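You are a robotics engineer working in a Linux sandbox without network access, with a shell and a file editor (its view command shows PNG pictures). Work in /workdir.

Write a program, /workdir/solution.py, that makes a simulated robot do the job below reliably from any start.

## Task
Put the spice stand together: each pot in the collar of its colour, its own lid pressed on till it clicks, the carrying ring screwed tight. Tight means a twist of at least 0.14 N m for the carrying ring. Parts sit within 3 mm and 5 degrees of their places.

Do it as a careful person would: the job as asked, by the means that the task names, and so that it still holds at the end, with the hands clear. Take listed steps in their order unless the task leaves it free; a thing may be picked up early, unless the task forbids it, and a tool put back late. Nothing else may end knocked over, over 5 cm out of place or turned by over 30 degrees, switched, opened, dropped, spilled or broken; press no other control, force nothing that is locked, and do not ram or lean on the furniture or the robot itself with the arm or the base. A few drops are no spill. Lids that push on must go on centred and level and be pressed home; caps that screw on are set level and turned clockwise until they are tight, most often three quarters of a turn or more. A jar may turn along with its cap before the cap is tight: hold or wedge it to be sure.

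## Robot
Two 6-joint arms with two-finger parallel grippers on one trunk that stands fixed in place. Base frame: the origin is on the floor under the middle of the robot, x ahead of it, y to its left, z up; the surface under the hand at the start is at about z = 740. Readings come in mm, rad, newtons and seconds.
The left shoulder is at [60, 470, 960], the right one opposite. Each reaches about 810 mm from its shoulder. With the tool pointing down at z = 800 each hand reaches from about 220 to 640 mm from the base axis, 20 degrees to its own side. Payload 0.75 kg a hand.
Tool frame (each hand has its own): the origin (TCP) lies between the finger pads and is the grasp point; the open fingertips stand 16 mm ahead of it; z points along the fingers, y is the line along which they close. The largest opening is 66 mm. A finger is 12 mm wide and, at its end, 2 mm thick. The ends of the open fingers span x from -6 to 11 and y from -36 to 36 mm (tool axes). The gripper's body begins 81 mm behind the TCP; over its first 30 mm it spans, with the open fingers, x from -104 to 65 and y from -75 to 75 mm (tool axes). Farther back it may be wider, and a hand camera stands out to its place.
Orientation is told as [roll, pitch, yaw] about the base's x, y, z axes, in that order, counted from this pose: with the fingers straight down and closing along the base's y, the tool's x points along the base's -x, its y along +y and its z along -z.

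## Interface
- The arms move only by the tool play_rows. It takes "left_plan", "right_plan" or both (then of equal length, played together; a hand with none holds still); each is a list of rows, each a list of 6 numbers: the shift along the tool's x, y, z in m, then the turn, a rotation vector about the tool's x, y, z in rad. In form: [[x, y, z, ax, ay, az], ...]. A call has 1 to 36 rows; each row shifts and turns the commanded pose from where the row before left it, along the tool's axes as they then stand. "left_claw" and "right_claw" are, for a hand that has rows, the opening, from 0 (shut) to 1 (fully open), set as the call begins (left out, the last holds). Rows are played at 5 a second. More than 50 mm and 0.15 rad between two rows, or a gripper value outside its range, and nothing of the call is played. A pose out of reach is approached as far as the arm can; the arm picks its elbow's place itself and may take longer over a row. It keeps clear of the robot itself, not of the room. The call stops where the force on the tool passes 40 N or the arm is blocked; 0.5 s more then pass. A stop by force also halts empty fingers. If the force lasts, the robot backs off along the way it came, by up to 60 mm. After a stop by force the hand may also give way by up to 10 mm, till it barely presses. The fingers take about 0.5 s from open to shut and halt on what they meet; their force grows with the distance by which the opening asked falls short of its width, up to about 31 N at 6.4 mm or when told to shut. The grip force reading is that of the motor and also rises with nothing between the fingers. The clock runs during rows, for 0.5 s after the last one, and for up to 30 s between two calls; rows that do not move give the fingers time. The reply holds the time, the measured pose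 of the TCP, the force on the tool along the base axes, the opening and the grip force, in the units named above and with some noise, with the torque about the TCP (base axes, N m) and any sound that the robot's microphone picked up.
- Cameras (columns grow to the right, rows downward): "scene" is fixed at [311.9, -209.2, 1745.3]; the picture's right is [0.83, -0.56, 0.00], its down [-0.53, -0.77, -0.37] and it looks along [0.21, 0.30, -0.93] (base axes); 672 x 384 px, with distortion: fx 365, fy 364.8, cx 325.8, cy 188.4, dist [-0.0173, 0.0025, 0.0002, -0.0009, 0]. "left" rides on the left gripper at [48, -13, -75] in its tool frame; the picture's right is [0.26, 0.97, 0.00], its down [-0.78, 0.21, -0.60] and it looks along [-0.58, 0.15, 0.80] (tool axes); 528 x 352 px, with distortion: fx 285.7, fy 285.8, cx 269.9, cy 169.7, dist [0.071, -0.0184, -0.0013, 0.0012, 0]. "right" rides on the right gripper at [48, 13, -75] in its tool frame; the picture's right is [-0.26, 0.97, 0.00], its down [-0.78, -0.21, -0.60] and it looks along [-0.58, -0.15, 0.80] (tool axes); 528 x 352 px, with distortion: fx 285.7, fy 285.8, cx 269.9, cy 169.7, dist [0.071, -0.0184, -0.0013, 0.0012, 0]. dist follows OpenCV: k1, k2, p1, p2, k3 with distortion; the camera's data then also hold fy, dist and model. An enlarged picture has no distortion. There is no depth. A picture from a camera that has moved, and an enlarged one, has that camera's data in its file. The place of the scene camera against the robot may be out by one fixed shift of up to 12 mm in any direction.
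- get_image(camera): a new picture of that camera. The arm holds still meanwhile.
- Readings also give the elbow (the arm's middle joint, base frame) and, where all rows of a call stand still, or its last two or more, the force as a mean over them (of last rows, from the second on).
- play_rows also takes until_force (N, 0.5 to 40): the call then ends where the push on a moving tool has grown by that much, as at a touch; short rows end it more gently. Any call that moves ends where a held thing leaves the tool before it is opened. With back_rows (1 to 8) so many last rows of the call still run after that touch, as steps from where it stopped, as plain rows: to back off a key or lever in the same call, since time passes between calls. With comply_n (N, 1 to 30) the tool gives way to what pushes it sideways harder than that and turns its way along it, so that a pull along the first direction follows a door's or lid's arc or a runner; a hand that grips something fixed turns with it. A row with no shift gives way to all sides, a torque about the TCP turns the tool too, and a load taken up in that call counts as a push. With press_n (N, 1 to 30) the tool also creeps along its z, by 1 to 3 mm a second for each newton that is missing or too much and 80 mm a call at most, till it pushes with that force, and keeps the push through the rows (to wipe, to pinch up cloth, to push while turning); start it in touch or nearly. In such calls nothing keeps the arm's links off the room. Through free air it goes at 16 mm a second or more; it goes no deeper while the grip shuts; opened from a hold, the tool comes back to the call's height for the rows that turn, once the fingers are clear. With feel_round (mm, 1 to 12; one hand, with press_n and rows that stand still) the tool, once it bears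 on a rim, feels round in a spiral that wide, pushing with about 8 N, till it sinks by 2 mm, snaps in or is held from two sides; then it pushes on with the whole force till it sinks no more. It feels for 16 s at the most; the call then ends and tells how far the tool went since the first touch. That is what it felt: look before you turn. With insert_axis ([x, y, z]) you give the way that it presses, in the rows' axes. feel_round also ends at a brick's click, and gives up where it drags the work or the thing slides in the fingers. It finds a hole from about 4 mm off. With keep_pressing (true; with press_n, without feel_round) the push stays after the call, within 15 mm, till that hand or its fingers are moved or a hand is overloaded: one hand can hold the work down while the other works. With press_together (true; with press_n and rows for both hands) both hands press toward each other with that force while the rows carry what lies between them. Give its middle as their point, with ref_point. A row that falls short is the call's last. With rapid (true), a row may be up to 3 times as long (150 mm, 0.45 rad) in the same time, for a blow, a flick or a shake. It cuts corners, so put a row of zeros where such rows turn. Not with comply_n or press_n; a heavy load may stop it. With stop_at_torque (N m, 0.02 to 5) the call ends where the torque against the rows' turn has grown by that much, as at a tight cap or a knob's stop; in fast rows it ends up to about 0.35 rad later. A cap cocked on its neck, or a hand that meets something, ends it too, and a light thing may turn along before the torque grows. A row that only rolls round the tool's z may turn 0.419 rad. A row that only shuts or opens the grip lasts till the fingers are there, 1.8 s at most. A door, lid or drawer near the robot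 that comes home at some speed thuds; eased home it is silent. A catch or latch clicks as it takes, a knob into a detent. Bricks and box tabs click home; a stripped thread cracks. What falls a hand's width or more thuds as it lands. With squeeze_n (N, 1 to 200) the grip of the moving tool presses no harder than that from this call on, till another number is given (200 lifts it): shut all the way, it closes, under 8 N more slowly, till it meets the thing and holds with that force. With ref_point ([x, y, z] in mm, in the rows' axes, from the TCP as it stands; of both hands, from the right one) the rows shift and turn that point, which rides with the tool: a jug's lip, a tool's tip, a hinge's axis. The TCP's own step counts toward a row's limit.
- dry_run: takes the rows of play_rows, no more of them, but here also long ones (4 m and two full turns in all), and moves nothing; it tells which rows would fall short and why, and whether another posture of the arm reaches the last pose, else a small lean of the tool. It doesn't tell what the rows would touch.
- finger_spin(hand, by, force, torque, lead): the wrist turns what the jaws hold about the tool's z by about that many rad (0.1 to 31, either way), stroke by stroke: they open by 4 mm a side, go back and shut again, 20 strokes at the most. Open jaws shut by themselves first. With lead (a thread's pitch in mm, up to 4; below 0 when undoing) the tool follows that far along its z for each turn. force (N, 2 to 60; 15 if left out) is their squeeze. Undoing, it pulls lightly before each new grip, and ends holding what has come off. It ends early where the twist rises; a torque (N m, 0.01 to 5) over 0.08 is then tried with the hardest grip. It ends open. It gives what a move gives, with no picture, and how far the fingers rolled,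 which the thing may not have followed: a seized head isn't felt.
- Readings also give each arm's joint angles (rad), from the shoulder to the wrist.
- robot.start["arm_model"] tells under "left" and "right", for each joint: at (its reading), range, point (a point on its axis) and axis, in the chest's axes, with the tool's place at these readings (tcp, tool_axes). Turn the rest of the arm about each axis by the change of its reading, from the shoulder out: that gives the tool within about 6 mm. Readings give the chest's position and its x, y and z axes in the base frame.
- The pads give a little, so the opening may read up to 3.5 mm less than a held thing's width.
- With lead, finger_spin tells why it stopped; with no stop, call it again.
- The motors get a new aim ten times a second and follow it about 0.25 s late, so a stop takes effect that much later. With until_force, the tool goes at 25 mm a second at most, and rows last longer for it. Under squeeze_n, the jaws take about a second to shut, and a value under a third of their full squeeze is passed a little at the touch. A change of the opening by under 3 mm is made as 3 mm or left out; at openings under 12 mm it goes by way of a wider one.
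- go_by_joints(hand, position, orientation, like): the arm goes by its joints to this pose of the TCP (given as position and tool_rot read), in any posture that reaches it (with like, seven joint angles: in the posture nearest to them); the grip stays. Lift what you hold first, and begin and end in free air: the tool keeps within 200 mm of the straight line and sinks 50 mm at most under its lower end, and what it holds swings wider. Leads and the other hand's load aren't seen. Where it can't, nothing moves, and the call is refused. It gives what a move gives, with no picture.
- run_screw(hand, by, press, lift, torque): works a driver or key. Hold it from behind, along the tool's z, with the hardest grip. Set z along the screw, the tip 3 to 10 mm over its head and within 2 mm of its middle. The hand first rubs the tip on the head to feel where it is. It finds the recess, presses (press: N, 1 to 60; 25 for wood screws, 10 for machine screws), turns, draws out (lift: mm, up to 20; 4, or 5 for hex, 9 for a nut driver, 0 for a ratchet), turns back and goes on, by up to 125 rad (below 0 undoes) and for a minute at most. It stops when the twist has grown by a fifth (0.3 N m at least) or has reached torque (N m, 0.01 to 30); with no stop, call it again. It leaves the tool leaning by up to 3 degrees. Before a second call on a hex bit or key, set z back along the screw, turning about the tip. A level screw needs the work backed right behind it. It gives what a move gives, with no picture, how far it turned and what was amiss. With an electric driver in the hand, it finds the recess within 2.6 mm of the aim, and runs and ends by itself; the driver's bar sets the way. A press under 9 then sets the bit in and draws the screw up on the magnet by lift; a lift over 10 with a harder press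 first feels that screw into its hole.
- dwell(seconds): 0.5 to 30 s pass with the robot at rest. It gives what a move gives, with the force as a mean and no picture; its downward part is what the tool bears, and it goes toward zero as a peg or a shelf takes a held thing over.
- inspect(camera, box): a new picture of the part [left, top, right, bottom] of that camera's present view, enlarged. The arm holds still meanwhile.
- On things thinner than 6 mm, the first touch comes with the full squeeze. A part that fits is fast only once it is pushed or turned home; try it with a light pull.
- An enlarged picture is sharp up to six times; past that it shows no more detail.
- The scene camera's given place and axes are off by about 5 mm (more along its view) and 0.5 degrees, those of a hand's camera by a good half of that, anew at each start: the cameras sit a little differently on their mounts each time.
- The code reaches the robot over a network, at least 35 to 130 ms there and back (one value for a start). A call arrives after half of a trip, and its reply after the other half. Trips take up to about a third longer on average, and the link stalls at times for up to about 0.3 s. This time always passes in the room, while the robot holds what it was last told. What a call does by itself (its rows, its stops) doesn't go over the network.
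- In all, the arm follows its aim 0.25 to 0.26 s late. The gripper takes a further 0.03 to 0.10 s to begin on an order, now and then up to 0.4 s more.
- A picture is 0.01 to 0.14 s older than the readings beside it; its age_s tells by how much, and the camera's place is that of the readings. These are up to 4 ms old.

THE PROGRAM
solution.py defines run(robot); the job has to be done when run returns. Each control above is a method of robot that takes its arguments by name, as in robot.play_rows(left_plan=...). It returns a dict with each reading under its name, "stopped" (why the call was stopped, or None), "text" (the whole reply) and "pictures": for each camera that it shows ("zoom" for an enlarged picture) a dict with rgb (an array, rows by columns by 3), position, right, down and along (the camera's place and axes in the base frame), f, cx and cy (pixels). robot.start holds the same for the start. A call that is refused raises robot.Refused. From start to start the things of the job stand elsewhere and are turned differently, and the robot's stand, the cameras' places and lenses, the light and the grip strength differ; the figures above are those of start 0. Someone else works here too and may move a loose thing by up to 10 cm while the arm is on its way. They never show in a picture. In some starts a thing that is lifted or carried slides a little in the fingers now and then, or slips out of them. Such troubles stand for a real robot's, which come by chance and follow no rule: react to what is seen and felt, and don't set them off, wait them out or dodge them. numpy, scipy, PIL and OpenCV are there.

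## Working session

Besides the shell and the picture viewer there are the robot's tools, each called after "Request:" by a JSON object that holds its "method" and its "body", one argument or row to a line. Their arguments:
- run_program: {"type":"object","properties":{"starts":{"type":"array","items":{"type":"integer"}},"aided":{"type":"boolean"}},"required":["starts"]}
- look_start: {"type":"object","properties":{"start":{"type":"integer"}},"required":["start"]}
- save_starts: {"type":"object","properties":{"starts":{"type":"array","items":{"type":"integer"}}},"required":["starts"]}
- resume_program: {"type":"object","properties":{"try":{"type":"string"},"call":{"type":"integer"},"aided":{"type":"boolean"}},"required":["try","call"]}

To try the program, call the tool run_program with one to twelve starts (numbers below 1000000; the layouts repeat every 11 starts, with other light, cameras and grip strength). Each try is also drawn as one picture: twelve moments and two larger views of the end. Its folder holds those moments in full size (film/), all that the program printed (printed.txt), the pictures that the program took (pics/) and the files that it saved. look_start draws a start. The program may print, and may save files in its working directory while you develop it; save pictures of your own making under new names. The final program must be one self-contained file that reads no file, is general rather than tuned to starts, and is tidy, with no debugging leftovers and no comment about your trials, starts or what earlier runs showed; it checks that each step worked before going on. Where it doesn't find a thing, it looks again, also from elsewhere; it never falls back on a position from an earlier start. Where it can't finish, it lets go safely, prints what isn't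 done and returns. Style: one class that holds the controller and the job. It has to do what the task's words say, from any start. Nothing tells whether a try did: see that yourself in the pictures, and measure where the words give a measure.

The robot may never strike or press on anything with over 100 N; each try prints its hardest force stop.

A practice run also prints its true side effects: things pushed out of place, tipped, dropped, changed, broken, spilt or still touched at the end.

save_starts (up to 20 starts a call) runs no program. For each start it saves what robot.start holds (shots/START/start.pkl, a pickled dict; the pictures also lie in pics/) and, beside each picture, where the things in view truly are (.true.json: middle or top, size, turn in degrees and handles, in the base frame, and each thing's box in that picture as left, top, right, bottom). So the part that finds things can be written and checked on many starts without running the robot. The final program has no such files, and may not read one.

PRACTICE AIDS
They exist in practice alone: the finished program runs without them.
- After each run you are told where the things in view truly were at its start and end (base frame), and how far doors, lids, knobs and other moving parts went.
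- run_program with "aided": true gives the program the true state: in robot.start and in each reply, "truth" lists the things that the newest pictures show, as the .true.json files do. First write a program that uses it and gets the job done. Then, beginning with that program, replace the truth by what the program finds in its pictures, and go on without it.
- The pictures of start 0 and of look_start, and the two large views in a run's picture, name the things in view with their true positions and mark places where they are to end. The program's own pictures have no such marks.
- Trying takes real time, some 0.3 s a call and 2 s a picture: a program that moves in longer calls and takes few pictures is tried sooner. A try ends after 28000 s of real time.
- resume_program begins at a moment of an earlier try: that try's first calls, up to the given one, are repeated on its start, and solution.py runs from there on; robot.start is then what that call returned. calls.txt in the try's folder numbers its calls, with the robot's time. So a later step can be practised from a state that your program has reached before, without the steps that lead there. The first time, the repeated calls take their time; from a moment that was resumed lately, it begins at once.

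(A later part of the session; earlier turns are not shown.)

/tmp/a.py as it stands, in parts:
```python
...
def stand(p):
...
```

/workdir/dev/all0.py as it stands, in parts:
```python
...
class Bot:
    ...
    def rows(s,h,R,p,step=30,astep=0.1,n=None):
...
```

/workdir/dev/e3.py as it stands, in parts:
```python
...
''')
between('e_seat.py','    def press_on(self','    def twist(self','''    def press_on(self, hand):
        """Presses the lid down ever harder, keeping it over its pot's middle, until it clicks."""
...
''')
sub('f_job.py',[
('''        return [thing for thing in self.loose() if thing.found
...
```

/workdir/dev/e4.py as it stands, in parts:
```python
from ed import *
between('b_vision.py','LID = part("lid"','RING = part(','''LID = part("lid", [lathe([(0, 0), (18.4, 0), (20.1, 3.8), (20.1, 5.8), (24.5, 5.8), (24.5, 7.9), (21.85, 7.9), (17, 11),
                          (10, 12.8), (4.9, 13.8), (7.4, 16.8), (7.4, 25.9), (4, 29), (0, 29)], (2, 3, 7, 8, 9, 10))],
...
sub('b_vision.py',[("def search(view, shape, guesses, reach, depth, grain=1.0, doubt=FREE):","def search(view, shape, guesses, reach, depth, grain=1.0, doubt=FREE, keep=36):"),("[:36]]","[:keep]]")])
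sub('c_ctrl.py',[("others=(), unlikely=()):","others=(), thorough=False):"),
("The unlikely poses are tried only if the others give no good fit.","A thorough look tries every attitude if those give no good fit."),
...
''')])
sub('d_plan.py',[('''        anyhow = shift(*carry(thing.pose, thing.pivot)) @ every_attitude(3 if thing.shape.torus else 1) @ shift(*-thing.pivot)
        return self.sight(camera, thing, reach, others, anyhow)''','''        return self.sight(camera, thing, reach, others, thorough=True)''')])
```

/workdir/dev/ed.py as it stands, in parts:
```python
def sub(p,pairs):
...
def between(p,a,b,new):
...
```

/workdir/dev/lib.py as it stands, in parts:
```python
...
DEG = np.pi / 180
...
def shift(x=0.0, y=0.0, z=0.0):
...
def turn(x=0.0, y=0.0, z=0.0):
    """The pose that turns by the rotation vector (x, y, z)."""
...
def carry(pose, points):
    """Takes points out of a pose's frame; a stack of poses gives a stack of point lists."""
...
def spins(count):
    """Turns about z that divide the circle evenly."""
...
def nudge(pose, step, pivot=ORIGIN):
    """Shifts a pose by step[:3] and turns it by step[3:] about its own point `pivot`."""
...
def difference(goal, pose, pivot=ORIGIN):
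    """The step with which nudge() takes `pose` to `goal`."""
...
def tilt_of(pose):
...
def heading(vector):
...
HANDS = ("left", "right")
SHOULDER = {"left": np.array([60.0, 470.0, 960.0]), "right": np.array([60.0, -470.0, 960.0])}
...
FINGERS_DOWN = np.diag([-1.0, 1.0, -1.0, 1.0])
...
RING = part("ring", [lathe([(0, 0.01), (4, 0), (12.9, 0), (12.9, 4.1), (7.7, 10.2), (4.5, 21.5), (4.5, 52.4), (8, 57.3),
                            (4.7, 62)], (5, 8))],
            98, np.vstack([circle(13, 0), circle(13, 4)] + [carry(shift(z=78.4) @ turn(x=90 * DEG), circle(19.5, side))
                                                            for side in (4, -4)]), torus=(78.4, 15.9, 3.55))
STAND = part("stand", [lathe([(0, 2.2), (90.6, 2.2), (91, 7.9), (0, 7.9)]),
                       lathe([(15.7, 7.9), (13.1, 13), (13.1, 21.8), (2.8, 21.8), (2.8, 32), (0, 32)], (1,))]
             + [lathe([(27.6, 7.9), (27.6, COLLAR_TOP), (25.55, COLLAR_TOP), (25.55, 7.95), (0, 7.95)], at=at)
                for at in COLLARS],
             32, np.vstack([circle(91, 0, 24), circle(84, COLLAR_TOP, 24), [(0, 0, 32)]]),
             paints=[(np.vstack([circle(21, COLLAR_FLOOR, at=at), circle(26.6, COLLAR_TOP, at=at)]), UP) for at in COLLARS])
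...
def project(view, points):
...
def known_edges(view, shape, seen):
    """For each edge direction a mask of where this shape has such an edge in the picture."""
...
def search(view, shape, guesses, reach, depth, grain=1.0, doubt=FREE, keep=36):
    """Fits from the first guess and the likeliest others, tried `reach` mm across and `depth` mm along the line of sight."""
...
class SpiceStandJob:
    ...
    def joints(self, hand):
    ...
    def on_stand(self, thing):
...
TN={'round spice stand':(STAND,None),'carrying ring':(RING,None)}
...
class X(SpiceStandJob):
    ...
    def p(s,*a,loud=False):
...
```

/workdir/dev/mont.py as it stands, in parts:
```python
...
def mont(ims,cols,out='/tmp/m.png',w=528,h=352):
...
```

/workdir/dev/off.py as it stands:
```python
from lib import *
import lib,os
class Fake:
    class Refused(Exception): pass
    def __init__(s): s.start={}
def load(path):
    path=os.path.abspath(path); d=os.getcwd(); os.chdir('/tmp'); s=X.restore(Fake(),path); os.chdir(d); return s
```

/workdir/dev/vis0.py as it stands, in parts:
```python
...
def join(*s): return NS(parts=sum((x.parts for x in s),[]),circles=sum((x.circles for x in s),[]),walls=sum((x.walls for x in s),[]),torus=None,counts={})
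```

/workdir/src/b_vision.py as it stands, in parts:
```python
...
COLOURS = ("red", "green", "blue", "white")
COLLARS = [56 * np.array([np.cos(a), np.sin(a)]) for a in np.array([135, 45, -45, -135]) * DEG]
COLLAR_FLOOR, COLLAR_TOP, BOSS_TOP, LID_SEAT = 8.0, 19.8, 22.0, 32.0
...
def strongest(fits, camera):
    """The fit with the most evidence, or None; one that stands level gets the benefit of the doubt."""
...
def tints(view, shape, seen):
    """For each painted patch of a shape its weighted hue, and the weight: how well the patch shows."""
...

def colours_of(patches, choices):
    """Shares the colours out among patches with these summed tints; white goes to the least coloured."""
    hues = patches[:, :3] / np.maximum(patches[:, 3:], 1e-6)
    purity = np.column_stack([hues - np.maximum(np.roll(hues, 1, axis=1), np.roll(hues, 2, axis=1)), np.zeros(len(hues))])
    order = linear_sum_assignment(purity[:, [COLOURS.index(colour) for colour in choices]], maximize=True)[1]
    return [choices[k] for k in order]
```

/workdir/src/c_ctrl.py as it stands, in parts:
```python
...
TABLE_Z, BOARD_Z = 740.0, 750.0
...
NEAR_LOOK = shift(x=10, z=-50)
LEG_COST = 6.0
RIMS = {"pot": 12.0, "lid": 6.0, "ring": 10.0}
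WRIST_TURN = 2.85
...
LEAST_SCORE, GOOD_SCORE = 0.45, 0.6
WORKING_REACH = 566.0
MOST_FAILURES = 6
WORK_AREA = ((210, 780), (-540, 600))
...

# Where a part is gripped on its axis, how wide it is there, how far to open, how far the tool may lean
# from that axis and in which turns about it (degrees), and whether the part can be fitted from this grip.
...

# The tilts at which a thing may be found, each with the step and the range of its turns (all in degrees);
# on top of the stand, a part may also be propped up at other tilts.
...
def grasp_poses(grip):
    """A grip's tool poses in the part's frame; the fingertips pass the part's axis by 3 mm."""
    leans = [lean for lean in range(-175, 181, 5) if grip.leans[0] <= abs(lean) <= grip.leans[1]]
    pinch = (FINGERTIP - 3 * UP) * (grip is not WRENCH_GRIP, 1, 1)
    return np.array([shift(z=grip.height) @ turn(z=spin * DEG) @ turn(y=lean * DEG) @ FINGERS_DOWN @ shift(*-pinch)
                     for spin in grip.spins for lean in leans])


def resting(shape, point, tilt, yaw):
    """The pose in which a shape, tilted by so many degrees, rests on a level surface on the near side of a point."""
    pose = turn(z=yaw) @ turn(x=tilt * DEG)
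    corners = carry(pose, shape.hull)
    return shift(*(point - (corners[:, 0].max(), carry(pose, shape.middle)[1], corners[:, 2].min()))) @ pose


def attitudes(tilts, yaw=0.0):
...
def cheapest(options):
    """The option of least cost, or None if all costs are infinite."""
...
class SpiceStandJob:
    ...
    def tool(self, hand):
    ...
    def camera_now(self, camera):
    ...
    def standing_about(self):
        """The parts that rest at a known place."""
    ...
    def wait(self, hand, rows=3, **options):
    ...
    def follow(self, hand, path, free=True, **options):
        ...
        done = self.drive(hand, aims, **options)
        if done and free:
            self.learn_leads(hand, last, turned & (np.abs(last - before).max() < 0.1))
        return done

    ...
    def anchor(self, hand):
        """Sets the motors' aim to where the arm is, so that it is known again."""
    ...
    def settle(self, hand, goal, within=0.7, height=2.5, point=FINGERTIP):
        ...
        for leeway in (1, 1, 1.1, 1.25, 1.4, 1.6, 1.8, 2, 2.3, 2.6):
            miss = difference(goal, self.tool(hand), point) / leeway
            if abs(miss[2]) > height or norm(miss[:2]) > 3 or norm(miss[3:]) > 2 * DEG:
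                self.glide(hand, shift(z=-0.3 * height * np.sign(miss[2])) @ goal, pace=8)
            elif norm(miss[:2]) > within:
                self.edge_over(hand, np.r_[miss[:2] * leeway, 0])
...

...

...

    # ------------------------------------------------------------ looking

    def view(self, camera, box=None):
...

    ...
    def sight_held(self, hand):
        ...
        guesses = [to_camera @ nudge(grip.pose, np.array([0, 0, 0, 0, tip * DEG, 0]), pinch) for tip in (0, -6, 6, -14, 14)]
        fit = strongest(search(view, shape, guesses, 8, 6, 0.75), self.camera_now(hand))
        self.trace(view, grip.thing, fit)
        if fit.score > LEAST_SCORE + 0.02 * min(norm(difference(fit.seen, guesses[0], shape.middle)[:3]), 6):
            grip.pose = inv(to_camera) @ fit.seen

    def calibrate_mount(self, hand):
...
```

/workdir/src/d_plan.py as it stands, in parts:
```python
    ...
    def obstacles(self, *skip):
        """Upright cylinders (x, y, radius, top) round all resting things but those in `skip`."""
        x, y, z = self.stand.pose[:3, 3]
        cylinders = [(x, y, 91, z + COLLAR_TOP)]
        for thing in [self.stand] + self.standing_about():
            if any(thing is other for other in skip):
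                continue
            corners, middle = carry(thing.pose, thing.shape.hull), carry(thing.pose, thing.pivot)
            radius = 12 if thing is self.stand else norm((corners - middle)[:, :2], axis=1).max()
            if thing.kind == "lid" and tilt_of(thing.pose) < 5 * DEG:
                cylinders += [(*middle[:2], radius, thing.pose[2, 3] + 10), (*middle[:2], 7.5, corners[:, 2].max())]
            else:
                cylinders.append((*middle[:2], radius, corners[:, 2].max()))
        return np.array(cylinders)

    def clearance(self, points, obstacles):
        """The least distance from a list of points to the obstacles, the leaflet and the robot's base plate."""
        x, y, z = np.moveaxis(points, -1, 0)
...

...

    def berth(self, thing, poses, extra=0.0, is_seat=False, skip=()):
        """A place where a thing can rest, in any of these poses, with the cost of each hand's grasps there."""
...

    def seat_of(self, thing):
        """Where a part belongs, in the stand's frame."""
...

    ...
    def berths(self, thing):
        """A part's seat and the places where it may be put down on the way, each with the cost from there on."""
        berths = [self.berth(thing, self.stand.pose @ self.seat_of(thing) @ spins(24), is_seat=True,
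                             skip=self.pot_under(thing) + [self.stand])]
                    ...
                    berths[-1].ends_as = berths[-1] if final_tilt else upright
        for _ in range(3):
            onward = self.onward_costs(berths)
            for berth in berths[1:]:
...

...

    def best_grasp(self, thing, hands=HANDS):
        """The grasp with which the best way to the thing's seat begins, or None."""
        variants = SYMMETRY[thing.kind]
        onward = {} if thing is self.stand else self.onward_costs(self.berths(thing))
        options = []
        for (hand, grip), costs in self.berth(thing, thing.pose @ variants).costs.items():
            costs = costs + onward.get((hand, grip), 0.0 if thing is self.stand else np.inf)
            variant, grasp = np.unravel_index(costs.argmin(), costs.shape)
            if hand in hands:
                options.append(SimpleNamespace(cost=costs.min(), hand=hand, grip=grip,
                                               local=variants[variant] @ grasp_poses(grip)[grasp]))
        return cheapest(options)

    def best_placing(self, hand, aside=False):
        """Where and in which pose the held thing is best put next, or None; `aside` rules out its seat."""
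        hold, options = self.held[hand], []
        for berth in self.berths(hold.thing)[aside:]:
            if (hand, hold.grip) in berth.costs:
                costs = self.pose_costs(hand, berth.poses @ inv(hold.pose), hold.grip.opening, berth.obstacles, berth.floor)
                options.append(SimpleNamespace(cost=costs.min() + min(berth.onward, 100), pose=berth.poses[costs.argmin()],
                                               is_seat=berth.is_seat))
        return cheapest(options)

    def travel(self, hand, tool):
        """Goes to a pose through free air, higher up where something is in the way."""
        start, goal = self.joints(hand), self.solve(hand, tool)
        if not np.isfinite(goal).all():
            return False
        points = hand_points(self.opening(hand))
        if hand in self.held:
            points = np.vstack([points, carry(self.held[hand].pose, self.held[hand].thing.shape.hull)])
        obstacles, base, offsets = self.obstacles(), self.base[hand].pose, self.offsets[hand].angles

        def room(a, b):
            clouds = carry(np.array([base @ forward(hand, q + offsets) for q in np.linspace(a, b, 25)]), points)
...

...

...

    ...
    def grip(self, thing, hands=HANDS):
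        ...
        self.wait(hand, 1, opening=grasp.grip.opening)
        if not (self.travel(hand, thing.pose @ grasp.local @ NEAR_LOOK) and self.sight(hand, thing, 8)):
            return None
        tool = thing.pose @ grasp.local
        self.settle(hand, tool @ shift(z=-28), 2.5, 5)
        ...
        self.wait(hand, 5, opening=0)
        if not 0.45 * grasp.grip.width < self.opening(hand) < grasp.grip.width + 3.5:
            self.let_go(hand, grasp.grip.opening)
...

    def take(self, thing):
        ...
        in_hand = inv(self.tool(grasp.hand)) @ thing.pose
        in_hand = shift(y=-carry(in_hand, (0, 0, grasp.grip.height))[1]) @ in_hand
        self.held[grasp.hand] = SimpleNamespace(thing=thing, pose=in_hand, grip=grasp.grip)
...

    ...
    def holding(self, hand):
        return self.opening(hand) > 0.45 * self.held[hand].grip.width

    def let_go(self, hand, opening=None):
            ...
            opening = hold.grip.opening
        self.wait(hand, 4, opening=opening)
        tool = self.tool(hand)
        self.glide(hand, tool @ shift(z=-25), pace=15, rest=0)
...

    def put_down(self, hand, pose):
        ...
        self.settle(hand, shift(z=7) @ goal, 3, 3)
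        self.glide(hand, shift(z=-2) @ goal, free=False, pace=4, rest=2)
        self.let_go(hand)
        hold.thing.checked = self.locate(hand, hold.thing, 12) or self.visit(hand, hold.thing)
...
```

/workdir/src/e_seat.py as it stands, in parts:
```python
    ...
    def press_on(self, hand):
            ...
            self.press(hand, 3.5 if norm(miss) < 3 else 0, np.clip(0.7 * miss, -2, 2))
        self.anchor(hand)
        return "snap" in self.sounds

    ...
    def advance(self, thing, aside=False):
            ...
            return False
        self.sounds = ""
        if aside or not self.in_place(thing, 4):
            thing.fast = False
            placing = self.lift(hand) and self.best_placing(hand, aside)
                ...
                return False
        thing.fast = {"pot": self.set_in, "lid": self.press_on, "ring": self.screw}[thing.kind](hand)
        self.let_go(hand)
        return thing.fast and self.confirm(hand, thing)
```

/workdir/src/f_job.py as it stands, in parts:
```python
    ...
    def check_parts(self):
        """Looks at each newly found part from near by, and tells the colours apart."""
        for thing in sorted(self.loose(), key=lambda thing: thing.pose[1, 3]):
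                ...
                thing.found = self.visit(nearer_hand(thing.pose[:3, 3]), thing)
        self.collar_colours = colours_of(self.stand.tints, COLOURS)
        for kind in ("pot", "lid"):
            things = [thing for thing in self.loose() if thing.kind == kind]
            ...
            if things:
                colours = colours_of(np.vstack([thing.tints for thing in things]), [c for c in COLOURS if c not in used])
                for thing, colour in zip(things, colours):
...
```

```bash
cd /workdir/dev; cat t5.py; cat t6.py | head -40; ls ../runs/036_start*/chart*.pkl | wc -l; cat mont.py
```

```text
from lib import *
log=pickle.load(open('../runs/035_start3/log.pkl','rb')); ims=[]
for i in (105,106,107,118):
    l=log[i]; v=load_view(l); t0=time.time(); sh=LID
    F=sorted(hunt(v,sh,carry(inv(l['cam'])@l['was'],sh.middle),30),key=lambda f:-f.evidence)
    print(i,round(time.time()-t0,1),[(round(f.score,2),round(f.evidence),round(tilt_of(l['cam']@f.seen)/DEG)) for f in F[:3]],carry(l['cam']@F[0].seen,sh.middle),{k:l['truth']['green pot lid'][k] for k in('centre','tilt')})
from lib import *
log=pickle.load(open('../runs/035_start3/log.pkl','rb')); V=[]
for i in (105,106,107,118):
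    l=log[i]; v=load_view(l); sh=LID; t=l['truth']['green pot lid']
    G=[inv(l['cam'])@shift(*t['centre'])@turn(z=a*DEG)@turn(x=t['tilt']*DEG)@shift(*-sh.middle) for a in range(0,360,4)]
    V.append((v,max(search(v,sh,G,4,0,1.0),key=lambda f:f.evidence).seen))
for st in (1,5,7):
    log=pickle.load(open('../runs/035_start%d/log.pkl'%st,'rb'))
    L=[l for l in log if 'lid' in l['name'] and 'grip' in l['who'] and l['score']>.75]
    L.sort(key=lambda l:inv(l['seen'])[2,3]/norm(l['seen'][:3,3]))
    V+=[(load_view(l),l['seen']) for l in L[:2]]
def mk(p):
    return part('lid',[lathe([(0,0),(p[0],0),(p[1],p[2]),(p[1],p[3]),(24.5,p[3]),(24.5,7.9),(21.85,7.9),(17,p[4]),(10,p[5]),(p[6],p[7]),(7.4,p[8]),(7.4,p[9]),(p[10],29),(0,29)],(2,3,7,8,9,10))],29,LID.hull)
def ev(sh): return np.array([refine(v,sh,s,widths=(1.5,1,1),gap=1.).evidence for v,s in V])
p=np.array([19,21.5,3,6,10.8,13,4.5,13.6,17.2,25.7,4.]); print(ev(LID),ev(mk(p))); best=ev(mk(p)).sum()
for step in (.8,.4,.2,.2):
    for k in range(len(p)):
        for d in (step,-step):
            q=p.copy(); q[k]+=d; e=ev(mk(q)).sum()
            if e>best: best,p=e,q; break
    print(p,best)
print(ev(mk(p)))
361
import sys,cv2,glob,numpy as np
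def mont(ims,cols,out='/tmp/m.png',w=528,h=352):
    o=[]
    for i in ims:
        s=min(w/i.shape[1],h/i.shape[0]); j=cv2.resize(i,None,fx=s,fy=s,interpolation=cv2.INTER_AREA) if abs(s-1)>1e-6 else i
        c=np.zeros((h,w,3),np.uint8); c[:j.shape[0],:j.shape[1]]=j[:h,:w]; o.append(c)
    while len(o)%cols: o.append(o[0]*0)
    cv2.imwrite(out,np.vstack([np.hstack(o[i:i+cols]) for i in range(0,len(o),cols)]))
if __name__=='__main__':
    ims=[]
    for f in sys.argv[2:]:
        i=cv2.imread(f); cv2.putText(i,f.split('/')[-1][:-4],(5,18),0,0.6,(0,255,255),2); ims.append(i)
    mont(ims,int(sys.argv[1]))
```

```bash
cd /workdir/runs; python3 - <<'E'
import re,glob,numpy as np,collections
D=collections.defaultdict(list)
for f in sorted(glob.glob('035_*/joints.txt')):
    for l in open(f):
        w=l.split()[3].split('<'); m=re.search(r'F \[(.*?)\]',l); F=np.array(m.group(1).split(),float)
        D['<'.join(w[:3])].append(F)
for k,v in sorted(D.items()):
    v=np.array(v)
    if len(v)>25: print('%-36s %4d'%(k,len(v)),np.percentile(v[:,2],[0,1,50,99,100]).round(0),np.percentile(np.hypot(v[:,0],v[:,1]),[50,99,100]).round())
E
```

```text
edge_over<enter<advance                45 [-4. -4.  2.  7.  7.] [ 7. 18. 18.]
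edge_over<settle<enter                238 [-6. -5.  0.  3.  4.] [11. 18. 18.]
edge_over<settle<grip                 106 [-5. -4.  2.  4.  4.] [ 7. 17. 17.]
glide<enter<advance                   180 [-6. -5.  2.  5.  6.] [ 3. 18. 18.]
glide<let_go<advance                  182 [-5. -5. -4.  1.  1.] [ 4. 17. 17.]
glide<let_go<draw_near                 44 [-5. -5. -4. -2. -2.] [ 4. 14. 14.]
glide<let_go<put_down                  58 [-6. -6. -4. -2. -1.] [ 2. 15. 16.]
glide<lift<advance                    118 [-7. -7. -5. -2. -1.] [ 1. 13. 14.]
glide<put_down<advance                 58 [1. 1. 2. 7. 7.] [ 4. 12. 13.]
glide<set_in<advance                   44 [ 2.  2.  6. 12. 12.] [ 4. 15. 15.]
glide<settle<enter                    159 [-7. -5.  1.  3.  4.] [ 4. 19. 20.]
glide<settle<grip                     436 [-5. -4.  2.  4.  6.] [ 7. 17. 18.]
glide<settle<put_down                  36 [-5. -3.  1.  3.  3.] [ 6. 15. 16.]
glide<settle<regrip                    77 [-5. -5. -0.  3.  3.] [13. 18. 18.]
press<press_on<advance                 96 [-2. -2.  8. 32. 36.] [ 6. 18. 20.]
press<regrip<screw                     45 [-4. -4. -2.  1.  1.] [ 6. 14. 16.]
press<stroke<screw                     53 [-3. -2.  6. 14. 16.] [ 7. 17. 17.]
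press_on<advance<advance               39 [-4. -4.  3.  9.  9.] [ 6. 14. 14.]
regrip<screw<advance                   53 [-3. -3. -1.  2.  2.] [ 5. 12. 12.]
stroke<screw<advance                   54 [-5. -5.  3. 14. 14.] [ 5. 14. 14.]
tighten<screw<advance                  43 [-4. -3.  6. 13. 13.] [ 6. 13. 14.]
travel<enter<advance                   96 [-6. -5. -2.  2.  2.] [14. 17. 18.]
travel<face<                          286 [-4. -4. -0.  2.  3.] [ 9. 16. 17.]
travel<face<calibrate                  60 [-4. -4. -1.  1.  2.] [11. 18. 18.]
travel<grip<grip                      148 [-5. -5.  1.  4.  5.] [11. 17. 18.]
travel<park<take_stock                 27 [-1. -1.  1.  3.  3.] [7. 8. 8.]
travel<park<take_turn                  81 [-1. -0.  1.  3.  3.] [7. 8. 8.]
travel<put_down<advance                32 [-5. -5. -0.  2.  2.] [11. 15. 15.]
wait<grip<grip                        295 [-4. -3.  1. 10. 11.] [ 7. 16. 18.]
wait<let_go<advance                    91 [-4. -3.  1.  3.  4.] [ 4. 13. 14.]
wait<let_go<put_down                   29 [-1. -1.  1.  4.  4.] [ 3. 14. 14.]
wait<regrip<screw                      90 [-7. -6.  0.  7.  7.] [ 6. 15. 16.]
wait<step_done<assemble               185 [-5. -5. -1.  1.  1.] [ 2. 14. 15.]
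wait<take_turn<visit                   84 [-5. -4. -2.  2.  2.] [ 3. 16. 16.]
```

```bash
cd /workdir/dev; cp -r ../src ../src_bak1; python3 - <<'E'
from ed import *
between('c_ctrl.py','# Where a part is gripped on its axis','# The tilts at which a thing may be found','''# Where a part is gripped, how wide it is there and how far to open; then, in degrees, how far the tool may lean
# about its closing line, how that line may be canted toward the part's axis, and the turns about that axis.
Grip = namedtuple("Grip", "at width opening leans cants spins", defaults=((0,), (0,)))
POT_GRIP = Grip((0, 0, 22), 48, 66, (0, 180))
WALL_GRIP = Grip((0, 23, 31), 0, 22, (0, 60))
KNOB_GRIP = Grip((0, 0, 20.5), 15, 36, (0, 50))
FLANGE_GRIP = Grip((0, 0, 6.5), 49, 60, (60, 180))
EDGE_GRIP = Grip((0, -17, 5.5), 11, 30, (0, 20), (70, 90, 110))
STEM_GRIP = Grip((0, 0, 32), 9, 26, (40, 140), spins=(65, 78, 90, 102, 115))
ROLLED_STEM_GRIP = Grip((0, 0, 36), 9, 26, (50, 130), spins=(0, 20, 40, 52, 128, 140, 160))
LOOP_GRIP = Grip((0, 0, 77), 40, 62, (0, 0), spins=(90,))
LEANING_LOOP_GRIP = Grip((0, 0, 77), 40, 62, (5, 60), spins=(90,))
FACE_GRIP = Grip((0, 0, 79), 4.5, 26, (0, 120))
WRENCH_GRIP = Grip((0, 0, 81), 4.5, 62, (0, 0))
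STUD_GRIP = Grip((0, 0, 28), 6, 26, (0, 45))

# The grips with which ways are planned, the first being the one to fit the part with; the makeshift ones
# serve to get a part out of an awkward place.
GRIPS = {"pot": (POT_GRIP,), "lid": (KNOB_GRIP, FLANGE_GRIP), "ring": (LOOP_GRIP, STEM_GRIP), "stand": (STUD_GRIP,)}
MAKESHIFT_GRIPS = {"pot": (WALL_GRIP,), "lid": (EDGE_GRIP,), "ring": (ROLLED_STEM_GRIP, LEANING_LOOP_GRIP, FACE_GRIP),
                   "stand": ()}

# The turns about its axis that leave a part's grips as they are, and the tilts (degrees) at which it may
# be let go on the way, each with the tilt that it then comes to rest at.
SYMMETRY = {"pot": spins(24), "lid": spins(24), "ring": spins(2), "stand": spins(24)}
RELEASES = {"pot": ((0, 0), (30, 0), (90, 90)), "lid": ((0, 0), (35, 0), (55, 0), (134, 134)),
            "ring": ((0, 0), (95.4, 95.4))}

''')
sub('c_ctrl.py',[('''    return np.array([shift(z=grip.height) @ turn(z=spin * DEG) @ turn(y=lean * DEG) @ FINGERS_DOWN @ shift(*-pinch)
                     for spin in grip.spins for lean in leans])''','''    return np.array([turn(z=spin * DEG) @ shift(*grip.at) @ turn(x=cant * DEG) @ turn(y=lean * DEG) @ FINGERS_DOWN
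                     @ shift(*-pinch) for spin, cant, lean in product(grip.spins, grip.cants, leans)])'''),
("the fingertips pass the part's axis by 3 mm.","the fingertips pass the gripped point by 3 mm."),
('''def resting(shape, point, tilt, yaw):
    """The pose in which a shape, tilted by so many degrees, rests on a level surface on the near side of a point."""
    pose = turn(z=yaw) @ turn(x=tilt * DEG)
    corners = carry(pose, shape.hull)
    return shift(*(point - (corners[:, 0].max(), carry(pose, shape.middle)[1], corners[:, 2].min()))) @ pose
''','''def resting(shape, point, attitude):
    """The pose in which a shape in this attitude touches a level surface on the near side of a point."""
    corners = carry(attitude, shape.hull)
    return shift(*(point - (corners[:, 0].max(), carry(attitude, shape.middle)[1], corners[:, 2].min()))) @ attitude
'''),
('LEG_COST = 6.0\n','LEG_COST, MAKESHIFT_COST = 6.0, 50.0\nCONTACT_FORCE = 11.0\n'),
('MOST_FAILURES = 6','MOST_FAILURES = 8'),
('        if done and free:\n','        if done and free and not self.touching(hand):\n'),
('''            miss = difference(goal, self.tool(hand), point) / leeway
            if abs''','''            miss = difference(goal, self.tool(hand), point) / leeway
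            if self.touching(hand) and miss[2] < 0:
                break
            if abs'''),
('''    # ------------------------------------------------------------ looking
''','''    def touching(self, hand):
        return self.borne(hand) > CONTACT_FORCE

    # ------------------------------------------------------------ looking
'''),
('''        fit = strongest(search(view, shape, guesses, 8, 6, 0.75), self.camera_now(hand))
''','''        fit = strongest(search(view, shape, guesses, 8, 6, 0.75), self.camera_now(hand))
        if fit.score < GOOD_SCORE:
            others = [to_camera @ nudge(grip.pose, np.array([0, 0, 0, 0, tip * DEG, 0]), pinch) for tip in range(-60, 61, 6)]
            fit = strongest([fit] + search(view, shape, others, 16, 12, keep=20), self.camera_now(hand))
'''),
])
sub('b_vision.py',[('''def colours_of(patches, choices):
    """Shares the colours out among patches with these summed tints; white goes to the least coloured."""
    hues = patches[:, :3] / np.maximum(patches[:, 3:], 1e-6)
    purity = np.column_stack([hues - np.maximum(np.roll(hues, 1, axis=1), np.roll(hues, 2, axis=1)), np.zeros(len(hues))])
''','''def colours_of(patches, choices, white=(0, 0, 0, 1)):
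    """Shares the colours out among patches with these summed tints, judged against the tint of something white."""
    hues = patches[:, :3] / np.maximum(patches[:, 3:], 1e-6) - np.divide(white[:3], white[3])
    purity = np.column_stack([hues - np.maximum(np.roll(hues, 1, axis=1), np.roll(hues, 2, axis=1)), np.full(len(hues), 0.16)])
    purity = (purity - purity.max(axis=1, keepdims=True)) * np.minimum(patches[:, 3:], 2)
''')])
between('d_plan.py','        x, y, z = self.stand.pose[:3, 3]\n','    def clearance','''        x, y, z = self.stand.pose[:3, 3]
        cylinders = [(x, y, 91, z + COLLAR_FLOOR), (x, y, 15, z + BOSS_TOP)]
        cylinders += [(cx, cy, 28, top) for cx, cy, top in carry(self.stand.pose, [(*at, COLLAR_TOP) for at in COLLARS])]
        for thing in [self.stand] + self.standing_about():
            if any(thing is other for other in skip):
                continue
            corners, middle = carry(thing.pose, thing.shape.hull), carry(thing.pose, thing.pivot)
            radius = 4 if thing is self.stand else norm((corners - middle)[:, :2], axis=1).max()
            if thing.kind == "lid" and tilt_of(thing.pose) < 5 * DEG:
                cylinders += [(*middle[:2], radius, thing.pose[2, 3] + 10), (*middle[:2], 7.5, corners[:, 2].max())]
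            else:
                cylinders.append((*middle[:2], radius, corners[:, 2].max()))
        return np.array(cylinders)

''')
between('d_plan.py','    def berth(self','    def seat_of','''    def berth(self, thing, poses, grips, extra=0.0, is_seat=False, skip=()):
        """A place where a thing can rest, in any of these poses, with the cost of each hand's grasps there."""
        berth = SimpleNamespace(poses=poses, is_seat=is_seat, extra=extra, onward=0.0 if is_seat else np.inf,
                                obstacles=self.obstacles(thing, *skip), floor=carry(poses[0], thing.shape.hull)[:, 2].min())
        berth.costs = {(hand, grip): self.pose_costs(hand, poses[:, None] @ grasp_poses(grip), grip.opening, berth.obstacles,
                                                     berth.floor) for hand, grip in product(HANDS, grips)}
        return berth

''')
between('d_plan.py','        berths = [self.berth(thing, self.stand.pose @','        for _ in range(3):\n            onward','''        grips = GRIPS[thing.kind]
        berths = [self.berth(thing, self.stand.pose @ self.seat_of(thing) @ spins(24), grips[:1], is_seat=True,
                             skip=self.pot_under(thing) + [self.stand])]
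        for spot in self.free_spots(thing):
            upright = self.berth(thing, resting(thing.shape, spot, np.eye(4)) @ spins(24), grips)
            upright.ends_as = upright
            berths.append(upright)
            for tilt, final_tilt in RELEASES[thing.kind][1:] if thing.kind == "ring" or tilt_of(thing.pose) > 45 * DEG else ():
                for attitude in attitudes([(tilt, 30, 360)], 15 * DEG):
                    poses = resting(thing.shape, spot, attitude) @ SYMMETRY[thing.kind]
                    berths.append(self.berth(thing, poses, grips, 3 + (tilt - final_tilt) / 10))
                    berths[-1].ends_as = berths[-1] if final_tilt else upright
''')
between('d_plan.py','    def best_grasp','    def travel','''    def best_grasp(self, thing, hands=HANDS):
        """The grasp with which the best way to the thing's seat begins, or else a makeshift one, or None."""
        variants, options = SYMMETRY[thing.kind], []
        onward = {} if thing is self.stand else self.onward_costs(self.berths(thing))
        source = self.berth(thing, thing.pose @ variants, GRIPS[thing.kind] + MAKESHIFT_GRIPS[thing.kind])
        for (hand, grip), costs in source.costs.items():
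            costs = costs + np.minimum(onward.get((hand, grip), np.inf), MAKESHIFT_COST)
            variant, grasp = np.unravel_index(costs.argmin(), costs.shape)
            if hand in hands:
                options.append(SimpleNamespace(cost=costs.min(), hand=hand, grip=grip,
                                               local=variants[variant] @ grasp_poses(grip)[grasp]))
        return cheapest(options)

    def best_placing(self, hand, aside=False):
        """Where and in which pose the held thing is best put next, or None; `aside` rules out its seat."""
        hold, options = self.held[hand], []
        for berth in self.berths(hold.thing)[aside:]:
            if (hand, hold.grip) in berth.costs:
                costs = self.pose_costs(hand, berth.poses @ inv(hold.pose), hold.grip.opening, berth.obstacles, berth.floor)
                options.append(SimpleNamespace(cost=costs.min() + berth.onward, pose=berth.poses[costs.argmin()],
                                               is_seat=berth.is_seat))
        return cheapest(options) or cheapest(self.makeshift_placing(hand, spot) for spot in self.free_spots(hold.thing))

    def makeshift_placing(self, hand, spot):
        """The way to lay the held thing on the table from which it has the least far to tip over."""
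        hold = self.held[hand]
        tools = [turn(z=heading(spot - SHOULDER[hand])) @ turn(y=-tilt * DEG) @ FINGERS_DOWN @ roll
                 for tilt in range(0, 41, 10) for roll in spins(12)]
        poses = np.array([resting(hold.thing.shape, spot, tool @ hold.pose) for tool in tools])
        falls = np.min([np.abs(tilt_of(poses) / DEG - rest) for _, rest in RELEASES[hold.thing.kind]], axis=0)
        costs = falls / 5 + self.pose_costs(hand, poses @ inv(hold.pose), hold.grip.opening, self.obstacles(), TABLE_Z - 3)
        return SimpleNamespace(cost=costs.min(), pose=poses[costs.argmin()], is_seat=False)

''')
sub('d_plan.py',[('''        if not (self.travel(hand, thing.pose @ grasp.local @ NEAR_LOOK) and self.sight(hand, thing, 8)):
            return None
''','''        if not (self.travel(hand, thing.pose @ grasp.local @ NEAR_LOOK) and (self.sight(hand, thing, 8) or thing.failures > 1)):
            return None
'''),
('''        if not 0.45 * grasp.grip.width < self''','''        if not 0.45 * grasp.grip.width <= self'''),
('''-carry(in_hand, (0, 0, grasp.grip.height))[1])''','''-carry(in_hand, grasp.grip.at)[1])'''),
('''self.opening(hand) > 0.45 * self.held''','''self.opening(hand) >= 0.45 * self.held'''),
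('''        self.wait(hand, 4, opening=opening)
''','''        if self.touching(hand):
            self.anchor(hand)
        self.wait(hand, 4, opening=opening)
'''),
('''        self.glide(hand, shift(z=-2) @ goal, free=False, pace=4, rest=2)
''','''        if not self.touching(hand):
            self.glide(hand, shift(z=-2) @ goal, free=False, pace=4, rest=2)
'''),
])
sub('e_seat.py',[('''        self.anchor(hand)
        return "snap" in self.sounds''','''        self.anchor(hand)
        return "snap" in self.sounds'''),
('''        if aside or not self.in_place(thing, 4):
''','''        if aside or thing.kind != "ring" or not self.in_place(thing, 4):
'''),
('''        thing.fast = {"pot": self.set_in, "lid": self.press_on, "ring": self.screw}[thing.kind](hand)
        self.let_go(hand)
''','''        fitted = {"pot": self.set_in, "lid": self.press_on, "ring": self.screw}[thing.kind](hand)
        self.let_go(hand)
        thing.fast = fitted or "snap" in self.sounds
'''),
('''        self.sounds = ""
''','''        self.sounds = ""
        self.sort_colours()
''')])
sub('f_job.py',[('''        """Looks at each newly found part from near by, and tells the colours apart."""''','''        """Looks at each newly found part from near by."""'''),
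('''        self.collar_colours = colours_of(self.stand.tints, COLOURS)
''','''        self.sort_colours()

    def sort_colours(self):
        self.collar_colours = colours_of(self.stand.tints, COLOURS)
        white = self.stand.tints[self.collar_colours.index("white")]
'''),
('''[c for c in COLOURS if c not in used])''','''[c for c in COLOURS if c not in used], white)''')])
E
grep -n "\.height\b" ../src/*.py; cd ..; src/build.sh x9; cd dev; cat > t7.py <<'E'
from off import *
names={v:k for k,v in vars(lib).items() if k.endswith('_GRIP')}
def show(s,th):
    t0=time.time(); g=s.best_grasp(th)
    if g is None: print('  none'); return
    T=th.pose@g.local; print('  ',g.hand,names[g.grip],'cost %.1f tilt %.0f roll %.0f'%(g.cost,180-tilt_of(T)/DEG,np.arcsin(T[2,1])/DEG),'%.1fs'%(time.time()-t0),end=' -> ')
    s.held[g.hand]=SimpleNamespace(thing=th,pose=inv(g.local),grip=g.grip); p=s.best_placing(g.hand); del s.held[g.hand]
    if p: T=p.pose@g.local; print(p.is_seat,p.pose[:3,3],'tilt %.0f tool %.0f'%(tilt_of(p.pose)/DEG,180-tilt_of(T)/DEG),'cost %.1f'%p.cost)
    else: print(None)
if __name__=='__main__':
    s=load('../runs/036_start14/state602.pkl'); th=s.parts[-1]; show(s,th)
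E
python3 t7.py
```

```text
../src/b_vision.py:31:    return part(stand.name, pieces, stand.height, stand.hull)
   right ROLLED_STEM_GRIP cost 53.5 tilt 27 roll 26 0.5s -> False [361.9  40.8 755.2] tilt 90 tool 10 cost 2.0
```

```bash
cd /workdir/dev; cat > t8.py <<'E'
from t7 import *
s=load('../runs/036_start14/state602.pkl'); rng=np.random.default_rng(0)
ring=s.parts[-1]; lid=s.parts[4]; pot=s.parts[0]
print(s.stand.pose[:3,3],s.back_line)
for th,tilt in((ring,95.4),(lid,134),(lid,0),(pot,90),(pot,0),(pot,180)):
    old=th.pose,th.seat; th.seat=None; th.pose=turn(x=tilt*DEG); onward=s.onward_costs(s.berths(th)); rows=[]
    for x in (220,240,280,340,420,500,580,640,680,700,720):
        r=''
        for y in range(-500,580,60):
            ok=0; pl=0
            for k in range(4):
                A=turn(z=rng.uniform(0,6.3))@turn(x=tilt*DEG); c=carry(A,th.shape.hull); m=carry(A,th.pivot)
                th.pose=shift(x-m[0],y-m[1],(750 if 420<x<700 else 740)-c[:,2].min())@A
                b=s.berth(th,th.pose@SYMMETRY[th.kind],GRIPS[th.kind]+MAKESHIFT_GRIPS[th.kind])
                ok+=any(np.isfinite(c).any() for c in b.costs.values()); pl+=any(np.isfinite(c+onward.get(k,np.inf)).any() for k,c in b.costs.items())
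            r+=' ' if s.on_stand(th) else '.' if pl==4 else 'm' if ok==4 else str(ok)
        rows.append('%d %s'%(x,r))
    th.pose,th.seat=old
    globals().setdefault('R',[]).append(['%-22s'%(th.kind+str(tilt))]+rows)
for r in zip(*R): print(' | '.join(r))
E
time python3 t8.py
```

```text
[495.6 106.2 750. ] 733.4231409424281
ring95.4               | lid134                 | lid0                   | pot90                  | pot0                   | pot180                
220 ...mmmmmmmmm.m.mmm | 220 mm.mm3mm.mmmmmmm.m | 220 .................. | 220 123m3223mmm3113m33 | 220 .................. | 220 ..................
240 .................. | 240 .................. | 240 .................. | 240 .................. | 240 .................. | 240 ..................
280 .................. | 280 .................. | 280 .................. | 280 .................. | 280 .................. | 280 ..................
340 .................. | 340 .................. | 340 .................. | 340 .................. | 340 .................. | 340 ..................
420 .........2  ...... | 420 .........m  ...... | 420 ..........  ...... | 420 .........m  ...... | 420 ..........  ...... | 420 ..........  ......
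500 .........   ...... | 500 .........   ...... | 500 .........   ...... | 500 .........   ...... | 500 .........   ...... | 500 .........   ......
580 ........20 1...... | 580 .........3 ....... | 580 .......... ....... | 580 .........3 3...... | 580 .......... ....... | 580 .........m m......
640 ........20........ | 640 .......m32m....... | 640 .................. | 640 .......m31........ | 640 .................. | 640 .........1m.......
680 ......300133...... | 680 ....mm.3003m...... | 680 ....00..00........ | 680 .....3.2002.3..... | 680 ....mm..00........ | 680 ....00..00........
700 ......0100222..... | 700 ....10200022...... | 700 ....00.0000....... | 700 .....020002m...... | 700 ....00.000m....... | 700 ....0000000.......
720 mmm3m2100001mmm33. | 720 mmmm001000033mmmm3 | 720 ....0030000....... | 720 3m..2010000.33.... | 720 ....m0m0000....... | 720 ....0000000.......
real	1m15.578s
user	1m14.251s
sys	0m1.504s
```

```bash
cd /workdir/dev; python3 - <<'E'
from lib import *
import glob
for f in sorted(glob.glob('../runs/03[0-6]_*/log.pkl')):
    try: L=pickle.load(open(f,'rb'))
    except Exception as e: continue
    first={}; done=set()
    for i,l in enumerate(L):
        for k,t in l['truth'].items():
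            if k not in TN or k in done or 'centre' not in t: continue
            c=np.array(t['centre'])
            if k not in first: first[k]=c
            elif norm(c-first[k])>12:
                done.add(k)
                if abs(c[2]-first[k][2])<3 and 'stand' not in k or ('stand' in k and 'let_go' not in l['who'] and norm(c-first[k])>45): print(f[8:19],i,l['who'],l['name'],'|',k,first[k],'->',c,round(norm(c-first[k])),[round(norm((c-SHOULDER[h])[:2])) for h in HANDS])
E
```

```text
033_start4/ 46 <grip white pot | white spice pot [600. 297. 769.] -> [669. 282. 769.] 71 [637, 968]
035_start8/ 38 <locate stand | red spice pot [ 638. -129.  769.] -> [619. -65. 769.] 67 [774, 690]
036_start12 14 <locate pot | red spice pot [648. -55. 769.] -> [ 633. -111.  769.] 58 [816, 676]
036_start2/ 99 <grip green lid | green pot lid [ 489. -207.  764.] -> [ 486. -112.  764.] 95 [721, 556]
036_start20 15 <locate lid | blue pot lid [443. 241. 764.] -> [436. 191. 764.] 50 [468, 760]
```

```bash
cd /workdir/dev; cat > t9.py <<'E'
from lib import *
import glob
cases={}
for f in sorted(glob.glob('../runs/036_*/chart*.pkl'),key=lambda f:(f.split('/')[2],int(f.split('chart')[1][:-4]))):
    d=pickle.load(open(f,'rb')); S=d['stand'][1]
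    for k,t in d['truth'].items():
        if k in TN and TN[k][0] is not STAND:
            sh,c=TN[k]; rel=np.array(t['centre'])-S[:3,3]; name=(c+' ' if c else '')+sh.name
            seated=t['tilt']<2 and (abs(norm(rel[:2])-56)<6 and rel[2] in (27,55,54,56) or sh is RING and rel[2]<72 and norm(rel[:2])<5)
            if norm(rel[:2])<125 and not seated and name in d['sought'] and (rel[2]>20 or t['tilt']>3):
                key=(f.split('/')[2],k,round(t['tilt']/6),*np.round(rel/8)); cases.setdefault(key,[]).append((f,rel,t['tilt'],d['view']['told'][2,3]))
for k,v in cases.items(): print(k[:2],v[0][1],v[0][2],len(v),[(x[0].split('chart')[1][:-4],int(x[3])) for x in v[:4]])
pickle.dump(cases,open('/tmp/cases.pkl','wb'))
E
python3 t9.py
```

```text
('036_start10', 'blue spice pot') [-30.6 -92.3  25. ] 20 1 [('170', 1727)]
('036_start10', 'green pot lid') [ 34.9 -44.1  58. ] 17 6 [('323', 1727), ('326', 1020), ('328', 1025), ('330', 1025)]
('036_start10', 'carrying ring') [-1.9  0.8 74. ] 0 30 [('573', 1727), ('576', 1019), ('578', 1027), ('582', 1017)]
('036_start12', 'red spice pot') [33.4 38.8 27. ] 0 1 [('282', 2086)]
('036_start12', 'green spice pot') [ 38.4 -40.5  27. ] 0 1 [('356', 2086)]
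('036_start12', 'carrying ring') [-40.4 -69.5  54. ] 49 5 [('747', 2086), ('750', 1020), ('752', 1027), ('756', 1024)]
('036_start13', 'white spice pot') [-41.4  34.4  27. ] 0 1 [('119', 1742)]
('036_start13', 'blue pot lid') [-41.3 -58.5  60. ] 0 1 [('292', 1742)]
('036_start13', 'green pot lid') [ 49.9 -45.4  55. ] 101 6 [('393', 1741), ('396', 1019), ('398', 1026), ('400', 1028)]
('036_start13', 'white pot lid') [-21.7   3.8  26. ] 118 6 [('580', 1742), ('583', 1023), ('585', 1024), ('587', 1028)]
('036_start14', 'red pot lid') [-39.9 -42.3  56. ] 0 6 [('422', 1755), ('425', 1021), ('427', 1023), ('429', 1031)]
('036_start14', 'blue pot lid') [38.1 37.6 56. ] 0 6 [('497', 1754), ('500', 1021), ('502', 1029), ('504', 1030)]
('036_start2', 'blue spice pot') [-40.6 -40.2  27. ] 0 1 [('236', 1741)]
('036_start2', 'green pot lid') [ 56.4 -36.5  56. ] 106 14 [('574', 1741), ('576', 1022), ('578', 1023), ('580', 1026)]
('036_start2', 'red spice pot') [35.9 45.  27. ] 0 22 [('1171', 1741), ('1173', 1021), ('1175', 1022), ('1177', 1028)]
('036_start2', 'red spice pot') [36.1 44.8 27. ] 0 1 [('1326', 1741)]
('036_start2', 'red spice pot') [27.8 49.  27. ] 0 6 [('1382', 1741), ('1384', 1018), ('1386', 1023), ('1388', 1025)]
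('036_start2', 'green pot lid') [ 60.8 -25.   56. ] 104 5 [('1384', 1018), ('1386', 1023), ('1388', 1025), ('1391', 1020)]
('036_start2', 'red spice pot') [25.3 52.6 27. ] 0 4 [('1499', 1014), ('1501', 1028), ('1504', 1021), ('1506', 1027)]
('036_start2', 'green pot lid') [ 64.3 -18.4  56. ] 102 14 [('1499', 1014), ('1501', 1028), ('1504', 1021), ('1506', 1027)]
('036_start20', 'white spice pot') [ 61.8 103.9  24. ] 90 3 [('231', 1441), ('233', 1024), ('235', 1025)]
('036_start20', 'green spice pot') [60.8 47.  39. ] 0 5 [('273', 1441), ('275', 1022), ('277', 1027), ('279', 1031)]
('036_start3', 'blue spice pot') [40.4 33.7 27. ] 0 1 [('233', 1791)]
('036_start3', 'green spice pot') [-0.6 63.7 33. ] 19 2 [('280', 1791), ('315', 1792)]
('036_start3', 'red pot lid') [-5.9 18.4 27. ] 118 13 [('696', 1792), ('699', 1022), ('701', 1024), ('703', 1030)]
('036_start3', 'white pot lid') [-31.1 -94.4  21. ] 24 7 [('742', 1792), ('744', 1021), ('746', 1025), ('748', 1028)]
('036_start3', 'white pot lid') [-43.9 -40.3  54. ] 0 132 [('824', 1792), ('826', 1021), ('828', 1024), ('830', 1032)]
('036_start3', 'red spice pot') [-44.  -40.3  27. ] 0 75 [('1138', 1792), ('1140', 1024), ('1142', 1025), ('1144', 1030)]
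```

```bash
cd /workdir/dev; cat > t10.py <<'E'
from off import *
from mont import mont
def getchart(f):
    d=pickle.load(open(f,'rb')); v=SimpleNamespace(**d['view']); v.rgb=cv2.imdecode(v.rgb,1)
    v.tones=np.log(cv2.GaussianBlur(v.rgb.astype(np.float32),(0,0),0.6)+30); v.maps={}
    v.known=known_edges(v,d['stand'][0],inv(v.told)@d['stand'][1]); return v,d
CASES=[('036_start13',393,396,'green pot lid'),('036_start13',580,583,'white pot lid'),('036_start2',574,576,'green pot lid'),('036_start3',696,699,'red pot lid'),('036_start10',573,576,'carrying ring'),('036_start12',747,750,'carrying ring')]
if __name__=='__main__':
  ims=[]
  for r,a,b,k in CASES:
    for n in (a,b):
        v,d=getchart('../runs/%s/chart%d.pkl'%(r,n)); u=project(v,carry(inv(v.told),d['stand'][1][:3,3]+(0,0,40))).astype(int)
        ims.append(cv2.getRectSubPix(v.rgb[:,:,::-1].copy(),(340,340),(float(u[0]),float(u[1]))))
  mont(ims,4,w=340,h=340)
E
python3 t10.py
```

```text
(no output)
```

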